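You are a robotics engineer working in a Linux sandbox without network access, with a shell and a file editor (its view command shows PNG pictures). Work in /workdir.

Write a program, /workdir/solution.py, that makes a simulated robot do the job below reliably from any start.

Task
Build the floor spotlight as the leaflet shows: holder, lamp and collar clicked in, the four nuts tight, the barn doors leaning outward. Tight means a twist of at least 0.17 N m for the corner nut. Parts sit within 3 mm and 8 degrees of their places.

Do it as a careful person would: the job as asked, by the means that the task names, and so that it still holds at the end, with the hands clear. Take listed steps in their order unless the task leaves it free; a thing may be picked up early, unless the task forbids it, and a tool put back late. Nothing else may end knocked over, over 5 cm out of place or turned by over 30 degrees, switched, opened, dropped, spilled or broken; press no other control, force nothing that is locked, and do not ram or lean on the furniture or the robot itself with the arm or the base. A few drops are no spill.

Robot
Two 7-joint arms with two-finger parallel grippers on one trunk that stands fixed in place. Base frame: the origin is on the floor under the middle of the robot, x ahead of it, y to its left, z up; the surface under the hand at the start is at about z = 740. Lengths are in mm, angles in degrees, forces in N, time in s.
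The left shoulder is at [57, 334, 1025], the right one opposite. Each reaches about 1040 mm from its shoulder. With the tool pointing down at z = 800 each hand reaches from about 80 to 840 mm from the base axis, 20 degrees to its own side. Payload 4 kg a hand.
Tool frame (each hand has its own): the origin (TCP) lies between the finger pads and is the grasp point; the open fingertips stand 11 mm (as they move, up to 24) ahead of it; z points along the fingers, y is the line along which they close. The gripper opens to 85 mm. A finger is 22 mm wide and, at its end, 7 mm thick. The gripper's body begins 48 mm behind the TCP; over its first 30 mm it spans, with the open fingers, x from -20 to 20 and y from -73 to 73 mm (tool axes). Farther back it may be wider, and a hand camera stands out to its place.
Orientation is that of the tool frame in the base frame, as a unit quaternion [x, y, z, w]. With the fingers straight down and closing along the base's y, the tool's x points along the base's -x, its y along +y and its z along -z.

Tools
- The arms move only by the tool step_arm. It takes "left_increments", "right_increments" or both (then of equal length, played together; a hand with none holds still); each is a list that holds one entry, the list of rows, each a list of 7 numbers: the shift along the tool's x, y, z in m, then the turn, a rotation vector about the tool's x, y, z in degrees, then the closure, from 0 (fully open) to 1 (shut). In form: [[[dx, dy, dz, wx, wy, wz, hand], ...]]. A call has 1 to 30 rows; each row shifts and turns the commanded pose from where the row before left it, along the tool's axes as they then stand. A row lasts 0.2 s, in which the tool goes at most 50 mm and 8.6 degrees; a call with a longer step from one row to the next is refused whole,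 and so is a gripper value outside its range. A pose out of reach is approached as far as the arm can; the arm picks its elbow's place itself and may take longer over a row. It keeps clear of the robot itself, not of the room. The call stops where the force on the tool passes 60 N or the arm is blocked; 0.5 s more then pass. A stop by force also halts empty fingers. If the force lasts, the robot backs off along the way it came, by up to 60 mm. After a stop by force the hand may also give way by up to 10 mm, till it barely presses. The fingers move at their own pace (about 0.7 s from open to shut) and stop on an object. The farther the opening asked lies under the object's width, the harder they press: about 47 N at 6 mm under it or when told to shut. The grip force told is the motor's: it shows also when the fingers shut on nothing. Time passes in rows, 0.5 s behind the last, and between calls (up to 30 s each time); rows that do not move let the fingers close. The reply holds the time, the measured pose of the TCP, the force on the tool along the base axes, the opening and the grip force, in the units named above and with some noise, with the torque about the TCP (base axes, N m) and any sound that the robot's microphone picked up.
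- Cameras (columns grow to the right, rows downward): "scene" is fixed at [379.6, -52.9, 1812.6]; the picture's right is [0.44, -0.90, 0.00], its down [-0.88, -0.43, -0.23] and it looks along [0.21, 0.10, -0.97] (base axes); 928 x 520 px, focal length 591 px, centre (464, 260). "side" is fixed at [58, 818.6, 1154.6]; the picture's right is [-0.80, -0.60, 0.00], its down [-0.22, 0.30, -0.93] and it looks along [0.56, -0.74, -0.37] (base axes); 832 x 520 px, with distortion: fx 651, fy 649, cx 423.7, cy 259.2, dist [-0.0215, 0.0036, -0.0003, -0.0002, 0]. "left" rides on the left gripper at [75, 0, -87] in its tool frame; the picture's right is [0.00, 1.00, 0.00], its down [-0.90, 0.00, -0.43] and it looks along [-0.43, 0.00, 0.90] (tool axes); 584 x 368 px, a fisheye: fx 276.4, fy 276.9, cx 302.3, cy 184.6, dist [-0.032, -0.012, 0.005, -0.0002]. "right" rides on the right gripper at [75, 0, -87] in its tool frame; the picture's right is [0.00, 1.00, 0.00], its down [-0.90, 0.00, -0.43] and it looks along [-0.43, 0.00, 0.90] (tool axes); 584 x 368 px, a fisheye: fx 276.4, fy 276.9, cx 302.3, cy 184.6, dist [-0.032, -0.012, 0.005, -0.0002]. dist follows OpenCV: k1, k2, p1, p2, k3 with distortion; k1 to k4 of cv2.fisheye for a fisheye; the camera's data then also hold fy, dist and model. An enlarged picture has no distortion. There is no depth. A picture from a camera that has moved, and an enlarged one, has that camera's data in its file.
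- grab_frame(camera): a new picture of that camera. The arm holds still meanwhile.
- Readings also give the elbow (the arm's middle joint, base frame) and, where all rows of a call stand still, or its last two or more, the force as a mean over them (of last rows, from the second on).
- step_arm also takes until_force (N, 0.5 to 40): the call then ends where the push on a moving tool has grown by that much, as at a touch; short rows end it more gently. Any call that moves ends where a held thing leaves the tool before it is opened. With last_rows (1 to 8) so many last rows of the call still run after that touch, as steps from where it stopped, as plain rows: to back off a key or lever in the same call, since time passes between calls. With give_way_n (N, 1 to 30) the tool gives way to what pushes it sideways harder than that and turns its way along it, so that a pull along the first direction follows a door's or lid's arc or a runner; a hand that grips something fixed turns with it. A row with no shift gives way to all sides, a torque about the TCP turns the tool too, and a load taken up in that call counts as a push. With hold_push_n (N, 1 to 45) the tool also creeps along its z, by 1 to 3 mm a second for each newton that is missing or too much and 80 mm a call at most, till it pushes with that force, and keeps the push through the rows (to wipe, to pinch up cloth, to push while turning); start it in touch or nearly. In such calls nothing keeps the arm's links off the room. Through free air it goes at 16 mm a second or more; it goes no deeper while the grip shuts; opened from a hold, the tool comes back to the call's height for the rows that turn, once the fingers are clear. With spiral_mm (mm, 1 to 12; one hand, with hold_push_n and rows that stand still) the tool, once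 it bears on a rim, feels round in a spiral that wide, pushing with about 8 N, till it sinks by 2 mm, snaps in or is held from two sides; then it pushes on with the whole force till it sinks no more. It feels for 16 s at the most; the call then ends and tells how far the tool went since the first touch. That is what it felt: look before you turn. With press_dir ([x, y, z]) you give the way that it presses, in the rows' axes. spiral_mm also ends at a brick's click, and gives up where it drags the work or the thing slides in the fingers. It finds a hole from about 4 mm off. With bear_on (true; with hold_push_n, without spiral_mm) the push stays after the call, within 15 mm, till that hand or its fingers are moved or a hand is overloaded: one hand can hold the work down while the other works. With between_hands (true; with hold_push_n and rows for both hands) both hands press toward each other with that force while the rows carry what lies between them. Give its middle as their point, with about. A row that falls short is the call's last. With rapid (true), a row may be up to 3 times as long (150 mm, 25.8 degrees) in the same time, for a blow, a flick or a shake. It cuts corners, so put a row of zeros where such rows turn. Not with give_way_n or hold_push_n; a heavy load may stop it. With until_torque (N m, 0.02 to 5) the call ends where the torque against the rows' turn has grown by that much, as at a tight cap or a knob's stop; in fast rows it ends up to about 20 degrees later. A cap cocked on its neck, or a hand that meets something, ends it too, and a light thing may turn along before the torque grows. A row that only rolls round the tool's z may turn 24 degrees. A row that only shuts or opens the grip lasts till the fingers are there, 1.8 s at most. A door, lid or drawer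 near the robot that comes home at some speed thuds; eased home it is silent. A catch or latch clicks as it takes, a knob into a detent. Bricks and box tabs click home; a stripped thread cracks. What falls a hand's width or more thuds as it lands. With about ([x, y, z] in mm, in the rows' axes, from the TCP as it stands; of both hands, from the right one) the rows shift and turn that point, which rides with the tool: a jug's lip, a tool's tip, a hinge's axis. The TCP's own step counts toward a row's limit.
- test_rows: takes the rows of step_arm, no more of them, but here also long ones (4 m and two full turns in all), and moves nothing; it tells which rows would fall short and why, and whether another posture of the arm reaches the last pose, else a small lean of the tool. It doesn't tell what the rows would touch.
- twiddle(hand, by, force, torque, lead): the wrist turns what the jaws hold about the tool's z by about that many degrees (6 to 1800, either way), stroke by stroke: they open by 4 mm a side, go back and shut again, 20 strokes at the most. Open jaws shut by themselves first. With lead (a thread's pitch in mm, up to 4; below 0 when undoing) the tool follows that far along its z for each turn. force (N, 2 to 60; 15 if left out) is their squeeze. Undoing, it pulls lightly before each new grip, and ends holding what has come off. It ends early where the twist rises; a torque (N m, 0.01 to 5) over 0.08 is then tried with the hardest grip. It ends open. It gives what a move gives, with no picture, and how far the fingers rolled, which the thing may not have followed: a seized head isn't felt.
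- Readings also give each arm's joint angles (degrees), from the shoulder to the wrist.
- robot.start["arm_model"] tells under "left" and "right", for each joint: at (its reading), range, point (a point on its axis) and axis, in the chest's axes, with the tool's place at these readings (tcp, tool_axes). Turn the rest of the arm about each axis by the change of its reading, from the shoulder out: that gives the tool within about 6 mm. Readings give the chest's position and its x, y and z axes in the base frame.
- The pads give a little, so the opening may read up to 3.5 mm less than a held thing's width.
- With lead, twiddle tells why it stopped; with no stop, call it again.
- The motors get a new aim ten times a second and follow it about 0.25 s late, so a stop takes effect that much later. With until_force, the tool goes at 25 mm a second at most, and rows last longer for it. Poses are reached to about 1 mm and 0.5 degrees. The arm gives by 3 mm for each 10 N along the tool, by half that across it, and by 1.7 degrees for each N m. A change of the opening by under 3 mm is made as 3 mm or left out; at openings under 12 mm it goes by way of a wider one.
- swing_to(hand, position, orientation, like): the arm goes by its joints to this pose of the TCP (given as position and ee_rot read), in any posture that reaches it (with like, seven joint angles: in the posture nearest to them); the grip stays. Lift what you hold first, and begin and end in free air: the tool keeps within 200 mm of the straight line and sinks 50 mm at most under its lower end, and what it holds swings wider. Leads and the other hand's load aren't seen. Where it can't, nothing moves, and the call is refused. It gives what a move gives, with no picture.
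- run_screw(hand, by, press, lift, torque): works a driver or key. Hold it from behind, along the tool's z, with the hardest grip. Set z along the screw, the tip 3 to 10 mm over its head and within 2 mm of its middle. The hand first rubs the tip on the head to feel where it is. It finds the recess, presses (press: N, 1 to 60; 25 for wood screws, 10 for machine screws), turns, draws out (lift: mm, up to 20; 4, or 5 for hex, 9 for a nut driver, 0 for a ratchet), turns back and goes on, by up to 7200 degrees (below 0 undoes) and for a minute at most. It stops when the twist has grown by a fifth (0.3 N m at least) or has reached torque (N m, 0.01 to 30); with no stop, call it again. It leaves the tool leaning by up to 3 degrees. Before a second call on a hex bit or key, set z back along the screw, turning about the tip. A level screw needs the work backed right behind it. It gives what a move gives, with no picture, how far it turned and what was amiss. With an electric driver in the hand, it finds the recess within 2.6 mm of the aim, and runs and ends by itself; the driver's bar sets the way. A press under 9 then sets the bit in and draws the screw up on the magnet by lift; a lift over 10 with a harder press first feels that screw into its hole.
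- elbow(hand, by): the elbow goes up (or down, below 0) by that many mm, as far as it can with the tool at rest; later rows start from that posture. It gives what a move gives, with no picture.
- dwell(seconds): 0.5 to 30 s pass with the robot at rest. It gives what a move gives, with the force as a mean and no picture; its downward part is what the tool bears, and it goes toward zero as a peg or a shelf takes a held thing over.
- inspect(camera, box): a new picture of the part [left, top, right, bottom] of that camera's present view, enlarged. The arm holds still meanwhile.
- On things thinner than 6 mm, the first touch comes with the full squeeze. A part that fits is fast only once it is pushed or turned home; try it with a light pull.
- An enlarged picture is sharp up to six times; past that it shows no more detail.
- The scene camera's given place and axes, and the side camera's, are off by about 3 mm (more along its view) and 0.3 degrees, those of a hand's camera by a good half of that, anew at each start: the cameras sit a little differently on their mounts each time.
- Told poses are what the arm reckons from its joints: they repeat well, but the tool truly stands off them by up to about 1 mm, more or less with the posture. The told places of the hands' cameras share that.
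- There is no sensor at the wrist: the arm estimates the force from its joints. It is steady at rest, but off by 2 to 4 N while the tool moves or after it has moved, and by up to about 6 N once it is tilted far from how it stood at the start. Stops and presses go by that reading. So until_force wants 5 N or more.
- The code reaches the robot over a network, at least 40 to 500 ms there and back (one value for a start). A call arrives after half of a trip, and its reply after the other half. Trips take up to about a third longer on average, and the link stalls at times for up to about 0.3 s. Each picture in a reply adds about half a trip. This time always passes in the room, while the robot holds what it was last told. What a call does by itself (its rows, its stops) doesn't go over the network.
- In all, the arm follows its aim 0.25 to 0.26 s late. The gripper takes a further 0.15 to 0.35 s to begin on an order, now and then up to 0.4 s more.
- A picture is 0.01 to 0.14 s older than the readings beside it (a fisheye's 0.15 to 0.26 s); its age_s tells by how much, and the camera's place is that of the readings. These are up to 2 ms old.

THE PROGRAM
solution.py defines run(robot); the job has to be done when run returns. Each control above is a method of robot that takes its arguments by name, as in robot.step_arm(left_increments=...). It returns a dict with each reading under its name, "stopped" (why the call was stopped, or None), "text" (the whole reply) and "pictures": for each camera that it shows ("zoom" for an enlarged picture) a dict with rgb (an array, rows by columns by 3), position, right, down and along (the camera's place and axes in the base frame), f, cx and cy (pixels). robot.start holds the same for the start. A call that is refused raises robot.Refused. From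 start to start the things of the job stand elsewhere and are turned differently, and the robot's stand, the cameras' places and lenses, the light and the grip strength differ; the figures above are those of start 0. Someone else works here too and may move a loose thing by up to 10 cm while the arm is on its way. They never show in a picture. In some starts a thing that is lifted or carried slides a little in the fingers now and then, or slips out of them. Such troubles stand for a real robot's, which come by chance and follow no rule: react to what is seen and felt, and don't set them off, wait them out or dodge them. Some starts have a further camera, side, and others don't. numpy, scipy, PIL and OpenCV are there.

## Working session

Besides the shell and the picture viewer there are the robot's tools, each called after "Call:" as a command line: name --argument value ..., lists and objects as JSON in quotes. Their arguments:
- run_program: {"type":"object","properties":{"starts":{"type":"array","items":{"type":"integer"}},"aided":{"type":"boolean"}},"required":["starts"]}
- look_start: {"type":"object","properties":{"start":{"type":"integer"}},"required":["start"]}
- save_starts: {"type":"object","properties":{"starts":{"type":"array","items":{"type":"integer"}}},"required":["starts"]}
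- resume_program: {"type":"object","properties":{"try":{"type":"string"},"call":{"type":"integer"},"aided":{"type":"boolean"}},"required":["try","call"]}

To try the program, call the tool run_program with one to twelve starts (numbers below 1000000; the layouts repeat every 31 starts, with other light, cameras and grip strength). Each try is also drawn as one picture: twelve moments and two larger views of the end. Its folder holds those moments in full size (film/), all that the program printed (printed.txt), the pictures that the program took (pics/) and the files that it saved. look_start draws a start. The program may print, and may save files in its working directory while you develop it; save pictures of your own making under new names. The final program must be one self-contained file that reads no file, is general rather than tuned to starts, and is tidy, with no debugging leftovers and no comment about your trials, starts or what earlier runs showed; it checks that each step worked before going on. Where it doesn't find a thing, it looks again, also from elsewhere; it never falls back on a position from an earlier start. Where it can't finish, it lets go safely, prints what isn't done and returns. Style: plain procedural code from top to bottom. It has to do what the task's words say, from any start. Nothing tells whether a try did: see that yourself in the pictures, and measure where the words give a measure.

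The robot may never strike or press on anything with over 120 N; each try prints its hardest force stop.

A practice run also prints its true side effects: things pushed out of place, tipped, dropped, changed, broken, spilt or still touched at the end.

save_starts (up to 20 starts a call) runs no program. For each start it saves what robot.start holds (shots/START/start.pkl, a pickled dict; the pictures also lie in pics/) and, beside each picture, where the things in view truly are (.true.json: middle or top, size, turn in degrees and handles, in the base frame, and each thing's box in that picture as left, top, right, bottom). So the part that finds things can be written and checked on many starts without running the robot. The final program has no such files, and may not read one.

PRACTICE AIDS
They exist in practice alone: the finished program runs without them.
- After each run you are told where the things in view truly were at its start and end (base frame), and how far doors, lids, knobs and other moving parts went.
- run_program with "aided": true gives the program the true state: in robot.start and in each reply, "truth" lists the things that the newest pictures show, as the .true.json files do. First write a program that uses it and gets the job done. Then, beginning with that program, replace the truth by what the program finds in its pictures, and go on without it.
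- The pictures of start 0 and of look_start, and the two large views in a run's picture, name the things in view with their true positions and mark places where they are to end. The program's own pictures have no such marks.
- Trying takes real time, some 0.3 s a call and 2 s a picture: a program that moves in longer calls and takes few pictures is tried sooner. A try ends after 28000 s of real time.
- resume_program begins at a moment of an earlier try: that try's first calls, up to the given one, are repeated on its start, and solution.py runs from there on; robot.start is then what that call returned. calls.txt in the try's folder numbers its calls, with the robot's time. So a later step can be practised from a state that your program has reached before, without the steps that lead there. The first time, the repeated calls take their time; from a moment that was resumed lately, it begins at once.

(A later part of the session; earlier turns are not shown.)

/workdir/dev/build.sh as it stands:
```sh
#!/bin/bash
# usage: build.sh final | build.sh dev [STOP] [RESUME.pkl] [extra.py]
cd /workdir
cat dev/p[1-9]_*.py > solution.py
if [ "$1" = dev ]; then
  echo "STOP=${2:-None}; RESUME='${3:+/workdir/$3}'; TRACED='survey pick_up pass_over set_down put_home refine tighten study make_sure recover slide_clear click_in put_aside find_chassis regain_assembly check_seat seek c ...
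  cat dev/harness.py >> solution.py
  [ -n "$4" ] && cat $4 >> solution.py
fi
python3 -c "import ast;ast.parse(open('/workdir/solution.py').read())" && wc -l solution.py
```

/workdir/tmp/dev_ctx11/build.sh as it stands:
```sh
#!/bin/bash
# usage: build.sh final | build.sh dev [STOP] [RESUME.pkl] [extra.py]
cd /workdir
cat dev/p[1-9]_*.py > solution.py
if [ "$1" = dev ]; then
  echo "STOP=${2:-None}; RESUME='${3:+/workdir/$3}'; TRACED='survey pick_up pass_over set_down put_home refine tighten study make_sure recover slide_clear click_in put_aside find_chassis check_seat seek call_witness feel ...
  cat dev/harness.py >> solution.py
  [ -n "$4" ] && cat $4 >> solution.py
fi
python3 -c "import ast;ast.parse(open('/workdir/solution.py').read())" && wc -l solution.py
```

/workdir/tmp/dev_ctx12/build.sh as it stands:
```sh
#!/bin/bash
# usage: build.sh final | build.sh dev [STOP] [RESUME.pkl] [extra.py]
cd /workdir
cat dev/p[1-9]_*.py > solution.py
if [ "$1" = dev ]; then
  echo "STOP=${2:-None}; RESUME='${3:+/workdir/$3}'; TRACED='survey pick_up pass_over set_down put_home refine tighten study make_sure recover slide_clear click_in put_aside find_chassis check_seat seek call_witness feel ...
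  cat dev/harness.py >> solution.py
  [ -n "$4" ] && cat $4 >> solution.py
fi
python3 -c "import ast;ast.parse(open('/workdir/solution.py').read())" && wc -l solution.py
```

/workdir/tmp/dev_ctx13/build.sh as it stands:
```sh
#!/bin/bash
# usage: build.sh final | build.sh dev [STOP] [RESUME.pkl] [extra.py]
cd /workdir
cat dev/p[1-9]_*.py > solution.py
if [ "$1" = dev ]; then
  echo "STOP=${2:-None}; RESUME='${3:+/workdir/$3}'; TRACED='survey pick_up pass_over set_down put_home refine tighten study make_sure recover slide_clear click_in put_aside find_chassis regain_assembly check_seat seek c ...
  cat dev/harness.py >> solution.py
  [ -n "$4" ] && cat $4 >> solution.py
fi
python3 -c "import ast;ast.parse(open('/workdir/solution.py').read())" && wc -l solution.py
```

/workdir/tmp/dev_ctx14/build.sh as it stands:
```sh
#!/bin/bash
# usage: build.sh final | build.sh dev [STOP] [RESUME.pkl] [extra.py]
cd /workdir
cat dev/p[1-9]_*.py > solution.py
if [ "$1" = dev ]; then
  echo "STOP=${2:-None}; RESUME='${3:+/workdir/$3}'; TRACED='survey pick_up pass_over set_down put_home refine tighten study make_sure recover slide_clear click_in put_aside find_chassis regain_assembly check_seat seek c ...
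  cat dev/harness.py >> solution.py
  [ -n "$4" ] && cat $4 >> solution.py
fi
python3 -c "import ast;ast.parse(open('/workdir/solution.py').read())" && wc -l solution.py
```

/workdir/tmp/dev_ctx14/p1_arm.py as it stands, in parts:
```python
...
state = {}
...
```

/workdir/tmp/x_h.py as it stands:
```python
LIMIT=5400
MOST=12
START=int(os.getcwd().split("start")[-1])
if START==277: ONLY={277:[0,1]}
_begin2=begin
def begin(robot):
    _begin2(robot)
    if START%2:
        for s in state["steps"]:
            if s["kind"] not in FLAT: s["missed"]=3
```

```bash
cd /workdir
cat dev/p2_mesh.py dev/p3_parts.py; cat dev/p[1-9]*.py | awk '{l=length($0); if(l>120)a++; if(l>130)b++; if(l>140)c++; if(l>150)d++} END{print a,b,c,d}'
```

```text
# ---------------------------------------------------------------- solids and their edges

def loft(rings, ends=True):
    """Faces of a solid whose cross-sections are the rings (anticlockwise, from the bottom up)."""
    faces = [np.array([low[index - 1], low[index], high[index], high[index - 1]])
             for low, high in zip(rings, rings[1:]) for index in range(len(low))]
    return faces + ([rings[0][::-1], rings[-1]] if ends else [])


def prism(outline, bottom, top):
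    return loft([np.array([(x, y, z) for x, y in outline], float) for z in (bottom, top)])


def box(x0, x1, y0, y1, z0, z1):
    return prism([(x0, y0), (x1, y0), (x1, y1), (x0, y1)], z0, z1)


def lathe(profile, sides=32):
    """A turned solid from (radius, height) pairs; a profile that ends where it began gives a tube."""
    angles = (np.arange(sides) + 0.5) * 2 * np.pi / sides
    circle = np.c_[np.cos(angles), np.sin(angles), np.zeros(sides)] / (np.cos(np.pi / 4) if sides == 4 else 1)
    return loft([circle * radius + Z * height for radius, height in profile], profile[0] != profile[-1])


def moved(frame, faces):
    return [carry(frame, face) for face in faces]


def round_about(faces, count=4):
    return [face for index in range(count) for face in moved(turn_z(360 * index / count), faces)]


def shape_of(faces, spacing=2.0):
    """Points along the edges of the faces, with the normals that meet there, and the faces as triangles."""
    normals = [unit(np.cross(face, np.roll(face, -1, 0)).sum(0)) for face in faces]
    open_edges, points = {}, []
    for face, normal in zip(faces, normals):
        for a, b in zip(face, np.roll(face, -1, 0)):
            key_a, key_b = tuple(a.round(3)), tuple(b.round(3))
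            other = open_edges.pop((key_b, key_a), None)
            if other is None:
                open_edges[key_a, key_b] = normal
            elif other @ normal < 0.9999:
                count = int(norm(b - a) / spacing + 0.47) or 1
                points += [(a + (b - a) * (index + 0.5) / count, unit(b - a), normal, other) for index in range(count)]
    points = np.array(points)
    triangles, facing = map(np.array, zip(*[((face[0], face[index], face[index + 1]), normal)
                                            for face, normal in zip(faces, normals) for index in range(1, len(face) - 1)]))
    areas = np.clip((np.cross(triangles[:, 1] - triangles[:, 0], triangles[:, 2] - triangles[:, 0]) * facing).sum(1), 0, None) / 2
    chance = np.random.default_rng(0)
    picked = chance.choice(len(areas), int(np.clip(areas.sum() / 16, 300, 2500)), p=areas / areas.sum())
    skin = (triangles[picked] * chance.dirichlet((1, 1, 1), len(picked))[..., None]).sum(1)
    return {"points": points[:, 0], "tangents": points[:, 1], "normals": points[:, 2:], "triangles": triangles,
            "sharp": (points[:, 2] * points[:, 3]).sum(1) < 0.85, "facing": facing, "skin": skin}


def middle_of(shape):
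    return (shape["points"].min(0) + shape["points"].max(0)) / 2


def radius_of(shape):
    return norm(shape["points"] - middle_of(shape)).max()


def hidden(eye, points, shape):
    """Which points (in the shape's frame) the shape hides from the eye."""
    corners = (shape["triangles"] - eye).astype(np.float32)
    corners = corners[(corners[:, 0] * shape["facing"]).sum(1) < 0]
    if not len(corners) or not len(points):
        return np.zeros(len(points), bool)
    rays = (points - eye).astype(np.float32)
    planes = [np.cross(corners[:, index], corners[:, (index + 1) % 3]) for index in range(3)]
    sides = [rays @ plane.T for plane in planes]
    volume = (planes[0] * corners[:, 2]).sum(1)
    inside = (sides[0] <= 0) & (sides[1] <= 0) & (sides[2] <= 0)
    nearer = (sides[0] + sides[1] + sides[2]) * (1 - 0.4 / norm(rays))[:, None] < volume
    return (inside & nearer).any(1)


def visible_edges(shape, pose, picture, blockers=(), most=900):
    """Indices of the edge points that the picture can show."""
    eye = carry(inv(pose), picture["pose"][:3, 3])
    front = np.einsum("ijk,ik->ij", shape["normals"], eye - shape["points"]) > 0
    chosen = np.flatnonzero(np.where(shape["sharp"], front.any(1), front[:, 0] != front[:, 1]))
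    pixels = project(picture, carry(pose, shape["points"][chosen]))
    height, width = picture["image"].shape[:2]
    chosen = chosen[((pixels > 4) & (pixels < (width - 5, height - 5))).all(1)]
    chosen = chosen[::len(chosen) // most + 1]
    lifted = shape["points"] + 0.06 * shape["normals"].sum(1)
    for other, other_pose in ((shape, pose), *blockers):
        into = inv(other_pose)
        chosen = chosen[~hidden(carry(into, picture["pose"][:3, 3]), carry(into @ pose, lifted[chosen]), other)]
    return chosen


# ---------------------------------------------------------------- fitting a shape to pictures

def camera_pose(data):
    frame = shift(*data["position"])
    frame[:3, :3] = Rotation.from_matrix(np.c_[data["right"], data["down"], data["along"]]).as_matrix()
    return frame


def as_picture(data, correction=np.eye(4)):
    return {"image": cv2.GaussianBlur(data["rgb"].astype(np.float32), (0, 0), 0.9), "f": data["f"],
            "centre": np.array([data["cx"], data["cy"]]) - 0.5, "pose": camera_pose(data) @ correction}


def project(picture, points):
    local = carry(inv(picture["pose"]), points)
    return picture["f"] * local[..., :2] / np.maximum(local[..., 2:], 1.0) + picture["centre"]


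def sample(image, pixels):
    flat = pixels.reshape(len(pixels), -1, 2).astype(np.float32)
    values = cv2.remap(image, flat, None, cv2.INTER_LINEAR, borderMode=cv2.BORDER_REPLICATE)
    return values.reshape(*pixels.shape[:-1], -1)


def measure_edges(picture, points, tangents, reach):
    """For each edge point: the offsets (mm) and strengths of the picture's edges beside it,
    and the direction in space along which the offsets count."""
    pixels = project(picture, points)
    along = project(picture, points + tangents * 0.1) - pixels
    rays = points - picture["pose"][:3, 3]
    sideways = unit(np.cross(rays, tangents))
    foreshortened = norm(np.cross(unit(rays), tangents)) < 0.25
    along = unit(along)
    across = along[:, ::-1] * (-1, 1)
    scale = ((project(picture, points + sideways * 0.1) - pixels) * across).sum(1) * 10
    steps = int(reach * np.median(np.abs(scale))) + 4
    offsets = np.arange(-steps, steps + 1)
    spots = pixels[:, None, None] + offsets[None, :, None, None] * across[:, None, None] \
        + np.array([-2.5, 0, 2.5])[None, None, :, None] * along[:, None, None]
    profile = sample(picture["image"], spots).mean(2)
    slope = norm(profile[:, 2:] - profile[:, :-2])
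    before, here, after = slope[:, :-2], slope[:, 1:-1], slope[:, 2:]
    contrast = (here - 1.5) / (profile[:, 2:-2].mean(2) + 25)
    strength = np.where((here > before) & (here >= after), np.clip(contrast, 0, None), 0)
    strength = strength ** 2 / (strength ** 2 + 0.07 ** 2) * ~foreshortened[:, None]
    place = offsets[2:-2] + 0.5 * (after - before) / np.maximum(2 * here - before - after, 1e-6)
    best = np.argsort(-strength, axis=1)[:, :5]
    found = np.take_along_axis(np.clip(place, -steps, steps), best, 1) / np.where(np.abs(scale) < 1e-3, 1, scale)[:, None]
    return found, np.take_along_axis(strength, best, 1), sideways


def nudged(pose, pivot, change):
    """The pose shifted by change[:3] and turned about the pivot by change[3:], in base axes."""
    return shift(*(pivot + change[:3])) @ turn(change[3:]) @ shift(*-pivot) @ pose


def fit(shape, pose, pictures, play, blockers=(), widths=(1.5, 0.7, 0.3), axes=np.eye(3), prior=None):
    """Moves the pose till the shape's edges lie on the pictures' edges.

    play: how far the pose is expected to lie off the prior, along and about the given axes (mm, degrees).
    Returns the pose and the share of the edges that were found."""
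    prior = pose if prior is None else prior
    middle = middle_of(shape)
    basis = np.kron(np.eye(2), axes)
    stiffness = basis @ np.diag(1 / np.square(play)) @ basis.T
    score = 0.0
    for width in widths:
        pivot, parts = carry(pose, middle), []
        for picture in pictures:
            chosen = visible_edges(shape, pose, picture, blockers)
            if len(chosen) > 5:
                points = carry(pose, shape["points"][chosen])
                found, strength, sideways = measure_edges(picture, points, shape["tangents"][chosen] @ pose[:3, :3].T, 3 * width)
                grain = norm(points - picture["pose"][:3, 3]) / picture["f"]
                parts.append((found, strength, np.c_[sideways, np.radians(np.cross(points - pivot, sideways))], grain))
        if not parts:
            return pose, 0.0
        found, strength, jacobian, grain = (np.concatenate(column) for column in zip(*parts))
        strayed = np.r_[pivot - carry(prior, middle), turn_vector(pose @ inv(prior))]
        change = np.zeros(6)
        for spread in np.geomspace(width, width * 0.45, 6):
            spreads = np.hypot(spread, 0.5 * grain)[:, None]
            misses = found - (jacobian @ change)[:, None]
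            likely = strength * np.exp(-0.5 * (misses / spreads) ** 2)
            weights = likely / (likely.sum(1, keepdims=True) + 0.15) / (8 * spreads ** 2)
            normal = jacobian.T @ (jacobian * weights.sum(1, keepdims=True))
            change = np.linalg.solve(normal + stiffness, jacobian.T @ (weights * found).sum(1) - stiffness @ strayed)
        pose = nudged(pose, pivot, change)
        misses = (found - (jacobian @ change)[:, None]) / np.hypot(0.3, 0.8 * grain)[:, None]
        score = float((strength * np.exp(-0.5 * misses ** 2)).max(1).sum() / max(len(found), 25))
    return pose, score


# ---------------------------------------------------------------- the things on the table

FLOOR, POST_TOP, STUD = 33.6, 114.0, 47.5
LEAN = 24.2
BLADE, BLADE_NORMAL = turn_x(-LEAN)[:3, 2], turn_x(-LEAN)[:3, 1]
CHORD, CHORD_NORMAL = turn_x(-17.2)[:3, 2], turn_x(-17.2)[:3, 1]
TIGHT = 0.17


def ring_at(radius, height, sides=24):
    """A thin band that stands for the mouth of a hole."""
    return lathe([(radius, height - 0.01), (radius, height + 0.01)], sides)


def chassis_faces():
    post = prism([(38, 38), (43, 38), (43, 43), (47.1, 43), (47.1, 38), (52, 38), (52, 52), (38, 52), (38, 47.1),
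                  (43.02, 47.1), (43.02, 43.02), (38, 43.02)], FLOOR, POST_TOP)
    yoke = box(52.1, 55.9, -13, 13, FLOOR, 66) + box(57, 60.7, -15, 15, 8, 69.7) \
        + moved(shift(z=53.6) @ turn_y(90), lathe([(14.4, 65), (14.4, 77.8)], 16))
    return box(-85, 85, -70, 70, 0, 8) + box(-52, 52, -52, 52, 30, FLOOR) + round_about(post) + STUDS \
        + round_about(yoke, 2) + lathe([(5.1, FLOOR), (5.1, 40.6)], 16)


def rack_faces(half_width, height):
    cheeks = [box(-half_width, half_width, y, y + 6, 6, height) for slot in SLOTS for y in (slot - 8.1, slot + 2.1)]
    return box(-half_width - 0.05, half_width + 0.05, -89, 89, 0, 6) + sum(cheeks, [])


def oblong(x, y0, y1, z):
    return np.array([(-x, y0, z), (x, y0, z), (x, y1, z), (-x, y1, z)], float)


def collar_faces():
    slot_floor = oblong(15.7, 32.62, 38.1, 10)
    pocket = loft([slot_floor, oblong(18.5, 32.6, 41, 8), oblong(18.5, 32.6, 41, 24.6),
                   oblong(15.7, 32.62, 38.1, 24.6), slot_floor], ends=False)
    return lathe([(29.8, 0), (32.6, 0), (32.6, 24.6), (29.8, 24.6), (29.8, 0)], 4) + round_about(pocket)


def leaf_faces():
    """The origin lies in the bend; the tab points down and the blade leans toward +y."""
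    blade = prism([(-17.6, 0), (17.6, 0), (27, 9.2), (34, 44.6), (-34, 44.6), (-27, 9.2)], -1.3, 1.3)
    tab = loft([oblong(14, -0.25, 1.85, -15.7), oblong(15, -1.25, 2.85, -14), oblong(15, -1.25, 2.85, 0.5)])
    return moved(turn_x(90 - LEAN), blade) + tab


SLOTS = (-63, -21, 21, 63)
STUDS = round_about(moved(shift(STUD, STUD), lathe([(2.95, POST_TOP), (2.95, 130.5), (1.85, 132)], 12)))
PANEL = box(-42.3, 42.3, -1.5, 1.5, 0, 79)
FACES = {
    "leaflet": moved(turn_y(28.2), box(0, 4, -208, 208, 0, 316) + box(-0.5, 0, -190, -106, 11, 83)),
    "chassis": chassis_faces(),
    "studs": STUDS,
    "stocked rack": rack_faces(35, 30) + sum((moved(shift(0, slot, 6), PANEL) for slot in SLOTS), []),
    "panel rack": rack_faces(35, 30),
    "leaf rack": rack_faces(25, 20.5),
    "mount": box(-56, 56, -56, 56, 0, 7.8) + box(-28.8, 28.8, -28.8, 28.8, 7.8, 13.7) + ring_at(24.1, 13.7, 32) + ring_at(24.1, 0, 32)
    + round_about(moved(shift(STUD, STUD), ring_at(3.9, 7.8, 12))),
    "collar": collar_faces(),
    "filter": box(-28.8, 28.8, -28.8, 28.8, 0, 4) + box(-10, 10, -27.5, -23.5, 4, 24) + ring_at(22.6, 4, 32),
    "ring": lathe([(22, 0), (24, 0), (25, 1), (25, 3.8), (28, 3.8), (28, 20), (22, 20), (22, 0)]),
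    "reflector": lathe([(12.7, 0), (17, 0), (28, 21.5), (28, 30), (25.4, 30), (25.4, 22.5), (12.7, 2), (12.7, 0)]),
    "lens": lathe([(22, 0), (23, 1), (23, 7), (27, 7), (27, 19), (22.4, 19), (22.4, 17)]),
    "block": box(-17, 17, -17, 17, 0, 14) + ring_at(7.4, 14, 16),
    "rest": round_about(box(26, 34, -49, 49, 0, 8), 2) + box(-26, 26, -5, 5, 0, 5),
    "holder": lathe([(5.5, 8), (5.5, 0), (12, 0), (12, 24), (7.1, 24), (7.1, 13)], 24),
    "nut": lathe([(3.2, 0), (6.5, 0), (6.5, 4), (11.2, 4), (11.2, 14), (3.2, 14), (3.2, 0)], 24),
    "lamp": lathe([(5.5, 0), (6.5, 1), (6.5, 16), (7.5, 16), (7.5, 38), (1.8, 43)], 24),
    "louvred panel": PANEL,
    "plain panel": PANEL,
    "leaf": leaf_faces(),
}

# Ranges of brightness, of red over blue and of red over green, as logarithms measured against the table.
GLARE = [((0.18, 2), (-0.1, 1), (-0.05, 0.15))]
DARK = [((-3, -0.35), (-0.15, 0.06), (-0.08, 0.06))]
WOOD = [((-1.5, 0.3), (0.3, 1.4), (0.1, 0.4))]
BRASS = [((-1.4, 0.5), (0.25, 3), (0.0, 0.4))] + GLARE
ORANGE = [((-1.5, 0.4), (0.5, 4), (0.38, 1.2))]
AMBER = [((-0.5, 0.1), (0.55, 4), (0.27, 0.4))] + ORANGE
YELLOW = [((-0.5, 0.6), (0.25, 2), (-0.05, 0.14))]
TEAL = [((-2.5, 0.3), (-2, -0.25), (-2, -0.2))]
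GLASS = [((-0.1, 0.6), (-0.2, -0.06), (-0.1, 0))] + GLARE
CREAM = [((-0.3, 0.6), (0.1, 0.35), (0, 0.1))] + GLARE
STEEL = [((-0.8, -0.25), (-0.1, 0.02), (-0.05, 0.03))] + GLARE
BARE = [((-0.15, 0.15), (-0.04, 0.04), (-0.04, 0.04))]


def kind_of(colour, fold, count=1, lies=(np.eye(4),), yaws=None, lift=0.0, least=0.4, loose=True):
    """fold: how many like sides the thing has about its z, 0 for a round thing; lies: how it is apt to lie."""
    return {"colour": colour, "fold": fold or 1, "round": not fold, "count": count, "lies": lies, "lift": lift,
            "yaws": yaws or (360 / fold if fold else 0), "least": least, "loose": loose}


KINDS = {
    "leaflet": kind_of(ORANGE, 1, lies=(turn_z(-75),), yaws=150, least=0.14, loose=False),
    "chassis": kind_of(DARK, 2, least=0.27),
    "studs": kind_of(STEEL, 4, 0, loose=False),
    "stocked rack": kind_of(WOOD, 2, least=0.27, loose=False),
    "leaf rack": kind_of(WOOD, 2, least=0.2, loose=False),
    "panel rack": kind_of(WOOD, 2, least=0.2, loose=False),
    "collar": kind_of(DARK, 4, least=0.5),
    "mount": kind_of(DARK, 4, lift=6),
    "filter": kind_of(AMBER, 1),
    "lens": kind_of(GLASS, 0),
    "ring": kind_of(DARK, 0, least=0.58),
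    "reflector": kind_of(STEEL, 0),
    "leaf": kind_of(DARK, 1, 4, (turn_x(90 + LEAN), turn_x(-73)), least=0.7),
    "block": kind_of(WOOD, 4, least=0.5, loose=False),
    "rest": kind_of(WOOD, 2, loose=False),
    "lamp": kind_of(YELLOW, 0, lies=(turn_x(90),), yaws=360, least=0.38),
    "holder": kind_of(CREAM, 0),
    "nut": kind_of(BRASS, 0, 4),
    "louvred panel": kind_of(DARK, 2, 2, (turn_x(90),), 180, least=0.6),
    "plain panel": kind_of(TEAL, 2, 2, (turn_x(90),), 180),
}


# The flat parts, with the way that their faces look.
FLAT = {"louvred panel": Y, "plain panel": Y, "leaf": BLADE_NORMAL}


def twins(kind):
    """The turns after which a part is easily taken for unturned: a leaf's blade looks the same from both sides."""
    return [np.eye(4)] + [turn(BLADE * 180)] * (kind == "leaf")


def painted(kind, shape):
    """Adds the points that bear the thing's telling colour, and the one among them by which it is sought."""
    x, y, z = shape["skin"].T
    paint = shape["skin"][{"chassis": z < 8.1, "lamp": z > 18, "stocked rack": (z < 30) & (np.abs(x) < 36),
                           "filter": np.hypot(x, y) > 24}.get(kind, z < np.inf)][:110]
    if kind == "leaflet":
        paint = carry(turn_y(28.2), [(-1, side + 8 * np.cos(angle), 46 + 8 * np.sin(angle)) for side in (-148, 158) for angle in range(9)])
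    bare = paint if kind in ("leaf", "lamp") else paint[~hidden(Z * 2000, paint, shape)]
    return {**shape, "paint": paint, "anchor": bare[norm(bare - ((78, 62, 8) if kind == "chassis" else bare.mean(0))).argmin()]}


SHAPES = {kind: painted(kind, shape_of(faces)) for kind, faces in FACES.items()}


def step_of(kind, host, seat, entry, yaws=(0,), proud=0.0, push=None, sag=0.0, snug=False):
    """host: the part that guides this one; entry: how far above its seat it first meets the host; proud: how far above
    it the part stays till it is pushed or screwed home; push: the height and the opening of the fingers that click it in;
    sag: how far the part may tilt in its seat; snug: whether its hole has to be felt for in a spiral."""
    return [{"kind": kind, "host": host, "seat": turn_z(yaw) @ seat, "entry": entry, "proud": proud, "push": push, "sag": sag, "snug": snug}
            for yaw in yaws]


# The steps of the leaflet, each with its part's seat on the chassis.
STEPS = step_of("holder", "chassis", shift(z=FLOOR + 0.4), 7, proud=3.2, push=(24, 0), sag=4, snug=True) \
    + step_of("reflector", "chassis", shift(z=FLOOR), 24) \
    + step_of("lamp", "holder", shift(z=FLOOR + 13.5), 10.5, proud=2.4, push=(43, 0), sag=4) \
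    + step_of("ring", "reflector", shift(z=FLOOR + 24.5), 5.5) \
    + step_of("louvred panel", "chassis", shift(0, 45.05, FLOOR), 80.5, (0, 180)) \
    + step_of("plain panel", "chassis", shift(0, 45.05, FLOOR), 80.5, (90, 270)) \
    + step_of("mount", "studs", shift(z=POST_TOP), 18) \
    + step_of("nut", "studs", shift(STUD, STUD, POST_TOP + 7.8), 10.2, (0, 90, 180, 270), proud=6.3) \
    + step_of("lens", "mount", shift(z=POST_TOP + 6.7), 7) \
    + step_of("collar", "mount", shift(z=POST_TOP + 7.8), 6, proud=1, push=(24.6, 74)) \
    + step_of("filter", "collar", shift(z=POST_TOP + 25.7), 7) \
    + step_of("leaf", "collar", shift(0, 34.55, POST_TOP + 33.5), 14.6, (0, 90, 180, 270), sag=7)
135 70 13 3
```

```bash
cd /workdir && cat dev/p4_find.py
```

```text
# ---------------------------------------------------------------- searching a picture for a shape

def plan_view(pictures, low, high, grain, level=TABLE):
    """The pictures of one camera, laid together as if it looked straight down on that part of the table, or of a higher level."""
    eye, (width, height) = pictures[0]["pose"][:3, 3], (np.subtract(high, low) / grain).astype(int)
    image = np.zeros((height, width, 3), np.float32)
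    onto_level = np.array([[grain, 0, low[0]], [0, -grain, high[1]], [0, 0, level], [0, 0, 1]])
    for picture in pictures:
        lens = np.array([[picture["f"], 0, picture["centre"][0]], [0, picture["f"], picture["centre"][1]], [0, 0, 1]])
        blurred = cv2.GaussianBlur(picture["image"], (0, 0), 0.3 * grain * picture["f"] / (eye[2] - level))
        cv2.warpPerspective(blurred, lens @ inv(picture["pose"])[:3] @ onto_level, (width, height), image,
                            cv2.WARP_INVERSE_MAP | cv2.INTER_LINEAR, cv2.BORDER_TRANSPARENT)
    return {"image": image, "pose": shift(*eye) @ turn_x(180), "f": (eye[2] - level) / grain, "grain": grain, "lift": level - TABLE,
            "centre": np.array([eye[0] - low[0], high[1] - eye[1]]) / grain, "fits": {}}


def at_height(view, pixel, height):
    ray = view["pose"][:3, :3] @ np.append((pixel - view["centre"]) / view["f"], 1)
    return view["pose"][:3, 3] + ray * (height - view["pose"][2, 3]) / ray[2]


def tints_of(view, close=False):
    """Brightness, red over blue and red over green, as logarithms and measured against the table around.
    A close view may show much wood, which is then not taken for the table. A clipped colour counts as the strongest."""
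    image, stride = view["image"] + 4, int(15 / view["grain"])
    small = image[stride // 2::stride, stride // 2::stride].copy()
    other, blue, redness = small.max(2) < 5, small[..., 2], np.log(small[..., 0] / small[..., 2])
    if close:
        other |= redness > np.median(redness[blue >= np.percentile(blue, 80)]) + 0.2
    small = small[tuple(ndimage.distance_transform_edt(other, return_distances=False, return_indices=True))]
    table = cv2.blur(ndimage.percentile_filter(small, 75, size=(23, 23, 1)), (5, 5))
    logs = np.log(image / cv2.resize(table, image.shape[1::-1]))
    red, green, blue = np.moveaxis(np.where(view["image"] > 249, logs.max(2, keepdims=True), logs), 2, 0)
    return (red + green + blue) / 3, red - blue, red - green


def likeness(tints, colour):
    return np.max([np.prod([np.clip(1 - np.maximum(low - tint, tint - high) / soft, 0, 1)
                            for tint, (low, high), soft in zip(tints, ranges, (0.15, 0.06, 0.05))], 0) for ranges in colour], 0)


def edge_layers(image):
    """How much of an edge there is at each pixel, for each of eight directions."""
    logs = np.log(image + 25)
    dx, dy = cv2.Sobel(logs, -1, 1, 0, scale=1 / 8), cv2.Sobel(logs, -1, 0, 1, scale=1 / 8)
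    doubled = np.dstack([(dx * dx - dy * dy).sum(2), 2 * (dx * dy).sum(2)])
    power = norm(doubled)
    return [np.clip(doubled @ np.float32((np.cos(angle), np.sin(angle))) / (power + 1e-9), 0, 1) ** 2 * power / (power + 0.05 ** 2)
            for angle in np.arange(8) * np.pi / 4]


def stacked(layers, paint, spread):
    layers = np.array([cv2.blur(cv2.dilate(layer, np.ones((spread, spread))), (3, 3)) for layer in layers])
    return np.vstack([*(layers - 0.6 * layers.mean(0)) * 1.2, paint])


def visible_paint(shape, pose, view):
    return shape["paint"][~hidden(carry(inv(pose), view["pose"][:3, 3]), shape["paint"], shape)]


def scores_at(shape, pose, view, stack, offsets, aspects):
    """How well the view shows the shape at the pose, shifted across the view by each of the offsets (pixels).
    aspects remembers which points show from which side."""
    seen = inv(view["pose"]) @ pose
    side = tuple(np.round(unit(seen[:3, 3] @ seen[:3, :3]) * 7))
    if side not in aspects:
        chosen, paint = visible_edges(shape, pose, view, most=130), visible_paint(shape, pose, view)
        edges = shape["points"][chosen]
        aspects[side] = len(edges), np.vstack([edges + shape["tangents"][chosen], edges, paint, shape["anchor"]])
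    count, points = aspects[side]
    if count < 8 or len(points) < 2 * count + 2:
        return np.zeros(len(offsets))
    local = np.float32(carry(seen, points))
    pixels = local[:, :2] / local[:, 2:] * np.float32(view["f"]) + np.float32(view["centre"])
    along, pixels, scale = pixels[:count] - pixels[count:2 * count], pixels[count:], local[-1, 2] / local[count:, 2]
    size = cv2.contourArea(cv2.convexHull(pixels)) ** 0.25
    pixels[:count, 1] += np.round(np.arctan2(along[:, 0], -along[:, 1]) * 8 / np.pi) % 8 * len(view["image"])
    pixels[count:, 1] += 8 * len(view["image"])
    columns, rows = (offsets[:, (axis, 2)] @ np.array([scale, pixels[:, axis]]) for axis in (0, 1))
    weights = np.float32(np.repeat((0.65 / count, 0.35 / (len(pixels) - count)), (count, len(pixels) - count)))
    return (cv2.remap(stack, columns, rows, cv2.INTER_NEAREST) @ weights - 0.3) * size


def slack_of(kind):
    return float(np.clip(radius_of(SHAPES[kind]) / 16, 1.5, 5))


def search(kind, lies, view, layers, paint, region):
    """Poses, the likeliest first, at which the view may show the thing with its anchor in the region."""
    shape, stride = SHAPES[kind], round(slack_of(kind) / view["grain"])
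    stack, found = stacked(layers, paint, stride | 1), []
    count, labels = cv2.connectedComponents(np.uint8(region[::stride, ::stride]))
    for label in range(1, count):
        spots = np.argwhere(labels == label)[:, ::-1] * stride
        cells = (spots - spots.min(0)) // min(250 / view["grain"], 170 * stride) @ (1, 100)
        for cell in np.unique(cells):
            here, aspects = spots[cells == cell], {}
            middle = here.mean(0)
            offsets = np.float32(np.c_[here - middle, np.ones(len(here))])
            for lie in lies:
                anchor = carry(lie, shape["anchor"])
                scores = scores_at(shape, shift(*at_height(view, middle, anchor[2]) - anchor) @ lie, view, stack, offsets, aspects)
                found += [(scores[index], here[index], anchor, lie) for index in np.argsort(-scores)[:1 + 150 // len(lies)]]
    return [shift(*at_height(view, best, anchor[2]) - anchor) @ lie
            for score, best, anchor, lie in sorted(found, key=lambda item: -item[0])[:600] if score > 0]


def resting(kind, frame, lift=0.0):
    return shift(z=TABLE + lift - carry(frame, SHAPES[kind]["points"])[:, 2].min()) @ frame


def laid_flat(kind, pose):
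    """The pose, set exactly on the table if the thing is seen to lie flat on it."""
    middle = shift(*middle_of(SHAPES[kind]))
    for lie in KINDS[kind]["lies"]:
        flat = pose @ middle @ turn_onto(lie[2, :3], pose[2, :3]) @ inv(middle)
        if angle_between(lie[2, :3], pose[2, :3]) < 3 and -4 < (flat - resting(kind, flat))[2, 3] < 2:
            return resting(kind, flat)
    return pose


def usual_lies(kind):
    step = np.degrees(1.6 * slack_of(kind) / radius_of(SHAPES[kind]))
    return [resting(kind, turn_z(yaw) @ lie, KINDS[kind]["lift"])
            for lie in KINDS[kind]["lies"] for yaw in np.arange(0, KINDS[kind]["yaws"] + 1e-3, step)]


def any_lies(kind):
    """How the thing may lie after a fall: a panel on one of its edges, other things any way up."""
    if "panel" in kind:
        return [resting(kind, turn_z(yaw) @ turn_x(slope) @ turn_y(edge), 2)
                for edge in (0, 90) for slope in range(4, 90, 8) for yaw in range(0, 360, 8)]
    slopes = range(15, 181, 15) if KINDS[kind]["round"] else np.degrees(np.arccos(np.linspace(0.99, -0.99, 100)))
    return [resting(kind, turn_z(yaw) @ turn_x(slope) @ turn_z(137.5 * (spin + 0.5)), 3)
            for spin, slope in enumerate(slopes) for yaw in range(0, 360, 12)]


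def apart(kind, first, second):
    """The farthest that a point of the thing lies from where any of its like would lie at the other pose."""
    points = SHAPES[kind]["points"][::7] * ((0, 0, 1) if KINDS[kind]["round"] else 1)
    return min(norm(carry(first @ same, points) - carry(second, points)).max() for same in symmetries(kind))


def symmetries(kind):
    return [turn_z(360 * index / KINDS[kind]["fold"]) for index in range(KINDS[kind]["fold"])]


def silhouette(shape, pose, view):
    mask = np.zeros(view["image"].shape[:2], np.uint8)
    for triangle in project(view, carry(pose, shape["triangles"])):
        cv2.fillConvexPoly(mask, np.int32(triangle.round()), 1)
    return cv2.dilate(mask, np.ones((3, 3))) > 0


def showing(pictures, kind, pose):
    points = carry(pose, SHAPES[kind]["points"][::9])
    return [picture for picture in pictures
            if (np.abs(project(picture, points) / picture["image"].shape[1::-1] - 0.5) < 0.5).all(1).any()]


def solids(near, reach, without=()):
    """Shape and pose of the known things about a point."""
    return [(SHAPES[thing["kind"]], thing["pose"]) for thing in state["things"]
            if not any(thing is other for other in without)
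            and norm(centre_of(thing) - near) < reach + radius_of(SHAPES[thing["kind"]])]


def centre_of(thing):
    return carry(thing["pose"], middle_of(SHAPES[thing["kind"]]))


def rating(kind, pose, score, view, paint):
    """The share of the thing's edges found, less for want of its colour. The more edges, the less the colour matters."""
    spots = project(view, carry(pose, visible_paint(SHAPES[kind], pose, view)))
    if len(spots) < 3:
        return 0.0
    narrow = min(cv2.minAreaRect(np.float32(spots))[1]) * view["grain"]
    return score * sample(paint, spots[None]).mean() ** min(0.5, 1 - score) * (min(1, narrow / 16) if kind == "leaf" else 1) ** 0.5


def distinct(kind, poses, most):
    kept = []
    for pose in poses:
        if len(kept) < most and all(apart(kind, pose, other) > min(5 * slack_of(kind), 12) for other in kept):
            kept.append(pose)
    return kept


def blobs(paint, slack, most):
    """The thickest patches of a colour, somewhat widened."""
    count, labels = cv2.connectedComponents(cv2.dilate(np.uint8(cv2.blur(paint, (3, 3)) > 0.5), np.ones((int(2 * slack) | 1,) * 2)))
    weights = np.bincount(labels.ravel(), cv2.distanceTransform(np.uint8(paint > 0.5), cv2.DIST_L2, 3).ravel() ** 2)[1:]
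    return np.isin(labels, np.argsort(-weights)[:most] + 1)


def extent(along, area):
    """How far points, each standing for that area, reach in one direction. What sticks out over a long edge is left out."""
    strips = np.int32((along - along.min()) / 9)
    chords = np.bincount(strips) * area / 9
    beyond = np.maximum.accumulate(chords[::-1])[::-1]
    edge = chords[:-3][(chords[:-3] > 400) & (beyond[3:] < 0.4 * chords[:-3])].max(initial=0)
    return along[beyond[strips] > 0.4 * edge].max()


def table_of(view, tints):
    """The corners of the bare, bright oblong that lies before the robot."""
    (left, top), (right, bottom) = project(view, [(450, 500, TABLE), (850, -200, TABLE)]).astype(int)
    green = view["image"][..., 1]
    bare = (likeness(tints, BARE) > 0.5) & (green > 0.6 * np.percentile(green[top:bottom, left:right], 70))
    labels = cv2.connectedComponents(cv2.erode(np.uint8(bare), np.ones((3, 3))))[1]
    table = ndimage.binary_fill_holes(labels == np.bincount(labels[top:bottom, left:right].ravel(), minlength=2)[1:].argmax() + 1)
    rim = table & ~ndimage.binary_erosion(table, np.ones((3, 3))) & ndimage.binary_erosion(green > 0, iterations=12)
    inside, rim = (np.argwhere(mask)[:, ::-1] * (1, -1) * view["grain"] + at_height(view, np.zeros(2), TABLE)[:2] for mask in (table, rim))
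    yaw = max(np.arange(0, 180, 0.5), key=lambda yaw: np.bincount(np.int32(rim @ turn_z(yaw)[:2, 0] / 6 + 1000)).max())
    ways = [turn_z(yaw + quarter)[:2, 0] for quarter in (0, 90, 180, 270)]
    sides = [way * extent(inside @ way, view["grain"] ** 2) for way in ways]
    return np.float32(sides + np.roll(sides, 1, 0))


def inland(places):
    """How far each of the places lies within the table's edges."""
    return np.array([cv2.pointPolygonTest(state["table"], (float(place[0]), float(place[1])), True) for place in places])


def covered(thing, view, tints):
    """The pixels that a known thing accounts for. Parts may lie on the bare wooden things and, above the table, on what is built."""
    mask = silhouette(SHAPES[thing["kind"]], thing["pose"], view) & (not (view["lift"] and "seat" in thing))
    if KINDS[thing["kind"]]["colour"] is WOOD:
        mask &= (likeness(tints, WOOD) > 0.3) & (tints[1] < 4.3 * tints[2])
    return mask


def of_kind(kind):
    return [thing for thing in state["things"] if thing["kind"] == kind]


def stocked_rack(pose, view, tints):
    """The rack and the panels in its slots; the two bluest are the plain ones."""
    poses = [pose @ shift(0, slot, 6) for slot in SLOTS]
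    top = [(x, y, z) for x in range(-30, 31, 5) for y in (-1, 0, 1) for z in (70, 78)]
    order = np.argsort([sample(tints[2], project(view, carry(panel, top))[None]).mean() for panel in poses])
    return [{"kind": "panel rack", "pose": pose}] + [
        {"kind": "plain panel" if rank < 2 else "louvred panel", "pose": poses[index]} for rank, index in enumerate(order)]


def built():
    """Shape and pose of the chassis and of the parts on it."""
    return [(SHAPES[thing["kind"]], thing["pose"]) for thing in state["things"] if "seat" in thing]


def strange_edges(view):
    """The view's edge layers; above the table, without the edges of what is built."""
    known = np.zeros(view["image"].shape[:2], np.uint8)
    for shape, pose in built() if view["lift"] else ():
        pixels = project(view, carry(pose, shape["points"][visible_edges(shape, pose, view, built(), 5000)]))
        known[tuple(np.int32(pixels.round()).T[::-1])] = 1
    return [layer * (1 - cv2.dilate(known, np.ones((3, 3)))) for layer in edge_layers(view["image"])]


def guesses(kind, wanted, usual, second, view, layers, paint):
    """Rough poses for the things of that kind. A second picture, from elsewhere, can tell height and which way up a thing is."""
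    shape, lies = SHAPES[kind], usual_lies(kind) if usual else any_lies(kind)
    lifts = np.add(view["lift"], (-24, -8, 8, 24) if view["lift"] and usual else (0,))
    region = blobs(paint, slack_of(kind), 4 * wanted + 6 if usual or view["lift"] else wanted + 1 + len(second))
    poses = search(kind, [shift(z=lift) @ lie for lift in lifts for lie in lies], view, layers, paint, region)
    poses = distinct(kind, poses, (6 + 5 * wanted) * (1 if usual else 3))
    for index, pose in enumerate(poses if view["lift"] else ()):
        ray = unit(carry(pose, middle_of(shape)) - view["pose"][:3, 3])
        poses[index] = (likely_poses(shape, pose, second[-1], (), np.c_[ray, np.cross(ray, Z) / 20, Z], 32, 0) + [pose])[0]
    if second and usual:
        poses += [pose @ shift(z=2 * middle_of(shape)[2]) @ turn_y(180) for pose in poses[:4] if kind not in (*FLAT, "mount")]
        poses += [pose for other, pose in state["haunts"][-6:] if other == kind and showing([view], kind, pose)]
    return poses


def doubt_about(kind, pose, pictures):
    """What speaks against the pose: that the thing would sink into the table, lie beside it, share the edges
    of known things or be mostly hidden by them."""
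    shape = SHAPES[kind]
    others = solids(pose[:3, 3], 2 * radius_of(shape))
    edges = cKDTree(np.vstack([np.zeros((1, 3))] + [carry(place, other["points"]) for other, place in others]))
    shared = (edges.query(carry(pose, shape["points"][::3]), distance_upper_bound=2)[0] < 2).mean()
    bare, whole = (sum(len(visible_edges(shape, pose, picture, blockers, 5000)) for picture in pictures) for blockers in (others, ()))
    faults = (resting(kind, pose) - pose)[2, 3], -inland([carry(pose, middle_of(shape))])[0], shared, (whole - bare) / (whole + 1)
    return np.maximum(np.subtract(faults, (2.5, 10, 0.15, 0.5)), 0) @ (1 / 15, 1 / 100, 1, 1.5 * KINDS[kind]["loose"])


def candidates(kind, poses, pictures, second, usual):
    """The poses fitted to the pictures, with their scores."""
    shape, slack, fitted = SHAPES[kind], slack_of(kind), []
    play = (5, 5, 5 if KINDS[kind]["lift"] else 0.5, 0.5, 0.5, 5) if usual else (5, 5, 8 if second else 2, 8, 8, 8)
    for pose in poses:
        blockers = solids(pose[:3, 3], radius_of(shape)) if usual or not second else []
        pose, score = fit(shape, pose, showing(pictures, kind, pose), play, blockers, (slack, slack / 2, 0.5))
        if second:
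            blockers = solids(pose[:3, 3], radius_of(shape))
            if usual:
                fitted.append(fit(shape, pose, pictures + second, play, blockers, (0.5,)))
            pose = fit(shape, pose, pictures + second, (5, 5, 10, 12, 12, 12), (), (2.5, 1.5, 1))[0]
            pose, score = max((fit(shape, pose @ twin, pictures + second, (2, 2, 2, 4, 4, 4), blockers, (0.7, 0.4))
                               for twin in twins(kind)), key=lambda sight: sight[1])
            score -= 0.03
        fitted.append((pose, score))
    return [(pose, score - doubt_about(kind, pose, showing(pictures + second, kind, pose))) for pose, score in fitted
            if score > (0.14 if usual else 0.53) and all(kind != other or norm(pose[:3, 3] - place) > 25 for other, place in state["refuted"])]


def find_missing(pictures, second, view, tints, free, usual, least):
    """Adds what the free part of the view shows of the things not known: as they are apt to lie or have lain, or lying any way."""
    layers = strange_edges(view)
    for thing in state["things"]:
        free = free & ~covered(thing, view, tints)
    for kind, facts in KINDS.items():
        wanted = facts["count"] - len(of_kind("panel rack" if kind == "stocked rack" else kind))
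        sought = facts["loose"] or not least or second and not view["lift"] and kind in ("rest", "block", "leaf rack")
        if wanted <= 0 or not sought or kind == "chassis" and not usual:
            continue
        paint, fitted = likeness(tints, facts["colour"]) * free, []
        for plainly in {usual or not facts["loose"], usual or bool(second)}:
            key = kind, plainly, len(state["things"])
            if key not in view["fits"]:
                view["fits"][key] = candidates(kind, guesses(kind, wanted, plainly, second, view, layers, paint), pictures, second, plainly)
            fitted += view["fits"][key]
        for _ in range(wanted if fitted else 0):
            ratings = [rating(kind, pose, score, view, paint) for pose, score in fitted]
            if max(ratings) < (least or facts["least"]):
                break
            pose = laid_flat(kind, fitted[np.argmax(ratings)][0])
            new = stocked_rack(pose, view, tints) if kind == "stocked rack" else [{"kind": kind, "pose": pose, "unsure": bool(least)}]
            state["things"] += new
            for thing in new:
                free = free & ~covered(thing, view, tints)
            paint = paint * free


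def within(outline, view, margin=0):
    """The pixels that show the inside of an outline on the table, widened by the margin, but not the leaflet's shadow."""
    pixels = np.int32(project(view, np.c_[outline, np.full(len(outline), TABLE)]))
    mask = cv2.fillConvexPoly(np.zeros(view["image"].shape[:2], np.uint8), pixels, 1)
    mask = cv2.dilate(mask, np.ones((int(2 * margin / view["grain"]) | 1,) * 2)) * (view["image"].max(2) > 0)
    for leaflet in of_kind("leaflet"):
        shadow = np.int32(project(view, carry(leaflet["pose"], [(-8, -220, 0), (-8, 220, 0), (900, 320, 0), (900, -320, 0)])))
        cv2.fillConvexPoly(mask, shadow, 0)
    return mask > 0


def missing():
    return [kind for kind, facts in KINDS.items() if facts["loose"] and len(of_kind(kind)) < facts["count"]]


def read_table(pictures, view):
    """Seeks what is missing in ever less usual places and poses."""
    tints = tints_of(view)
    if "table" not in state:
        state["table"] = table_of(view, tints)
    for margin, usual, least in ((0, True, None), (0, False, 0.5), (50, True, 0.45)):
        if missing() or not least:
            find_missing(pictures, [], view, tints, within(state["table"], view, margin), usual, least)


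def read_close_up(pictures, views):
    """Seeks what is missing in several pictures of one place, taking what is clear before what is doubtful."""
    for usual, least in ((True, 0.62), (False, 0.53), (False, 0.4)):
        for picture, view in zip(pictures, views):
            others = [other for other in pictures if other is not picture]
            find_missing([picture], others, view, tints_of(view, True), within(state["table"], view, 50), usual, least)
```

```bash
cd /workdir && dev/build.sh dev "" "" tmp/x_h.py
```

```text
2618 solution.py
```

Call:
run_program --starts '[277]' --aided true

```text
start 277: the program ran to its end; ended at 204 s after 146 calls; force stops 0; side effects: none; picture: runs/047_start277/film.png
truly, at the start (base frame, mm): spotlight chassis middle [577.0, -114.0, 806.0], turned 179.0 degrees; reflector middle [818.0, 159.0, 755.0], turned -25.0 degrees; spill ring middle [855.0, 297.0, 750.0], turned 1.0 degrees; louvred panel middle [565.0, 54.0, 786.0], turned -98.0 degrees; plain panel middle [607.0, 48.0, 786.0], turned -98.0 degrees; louvred panel middle [648.0, 42.0, 786.0], turned -98.0 degrees; plain panel middle [690.0, 37.0, 786.0], turned -98.0 degrees; lens mount middle [744.0, -361.0, 755.0], turned 8.0 degrees; stepped lens middle [859.0, -474.0, 749.0], turned -72.0 degrees; amber filter middle [471.0, -358.0, 752.0], turned -42.0 degrees; barn door leaf middle [501.0, 225.0, 744.0], turned -126.0 degrees; barn door leaf middle [599.0, 312.0, 744.0], turned -127.0 degrees; barn door leaf middle [684.0, 341.0, 744.0], turned 177.0 degrees; barn door leaf middle [813.0, 78.0, 752.0], turned -170.0 degrees; lamp holder middle [741.0, -70.0, 752.0], turned 117.0 degrees; lamp capsule middle [783.0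, -211.0, 747.0], turned 122.0 degrees
truly, at the end (base frame, mm): spotlight chassis middle [577.0, -114.0, 806.0], turned 179.0 degrees; reflector middle [577.0, -115.0, 789.0], turned -85.0 degrees; spill ring middle [855.0, 297.0, 750.0], turned 1.0 degrees; louvred panel middle [565.0, 54.0, 786.0], turned -98.0 degrees; plain panel middle [607.0, 48.0, 786.0], turned -98.0 degrees; louvred panel middle [648.0, 42.0, 786.0], turned -98.0 degrees; plain panel middle [690.0, 37.0, 786.0], turned -98.0 degrees; lens mount middle [744.0, -361.0, 755.0], turned 8.0 degrees; stepped lens middle [859.0, -474.0, 749.0], turned -72.0 degrees; amber filter middle [471.0, -358.0, 752.0], turned -42.0 degrees; barn door leaf middle [501.0, 225.0, 744.0], turned -126.0 degrees; barn door leaf middle [599.0, 312.0, 744.0], turned -127.0 degrees; barn door leaf middle [684.0, 341.0, 744.0], turned 177.0 degrees; barn door leaf middle [813.0, 78.0, 752.0], turned -170.0 degrees; lamp holder middle [577.0, -114.0, 786.0], turned 116.0 degrees; lamp capsule middle [783.0, -211.0, 747.0], turned 122.0 degrees
The spotlight is built.
calls 146 sim 204 real 219 cpu 16 steps 20
```

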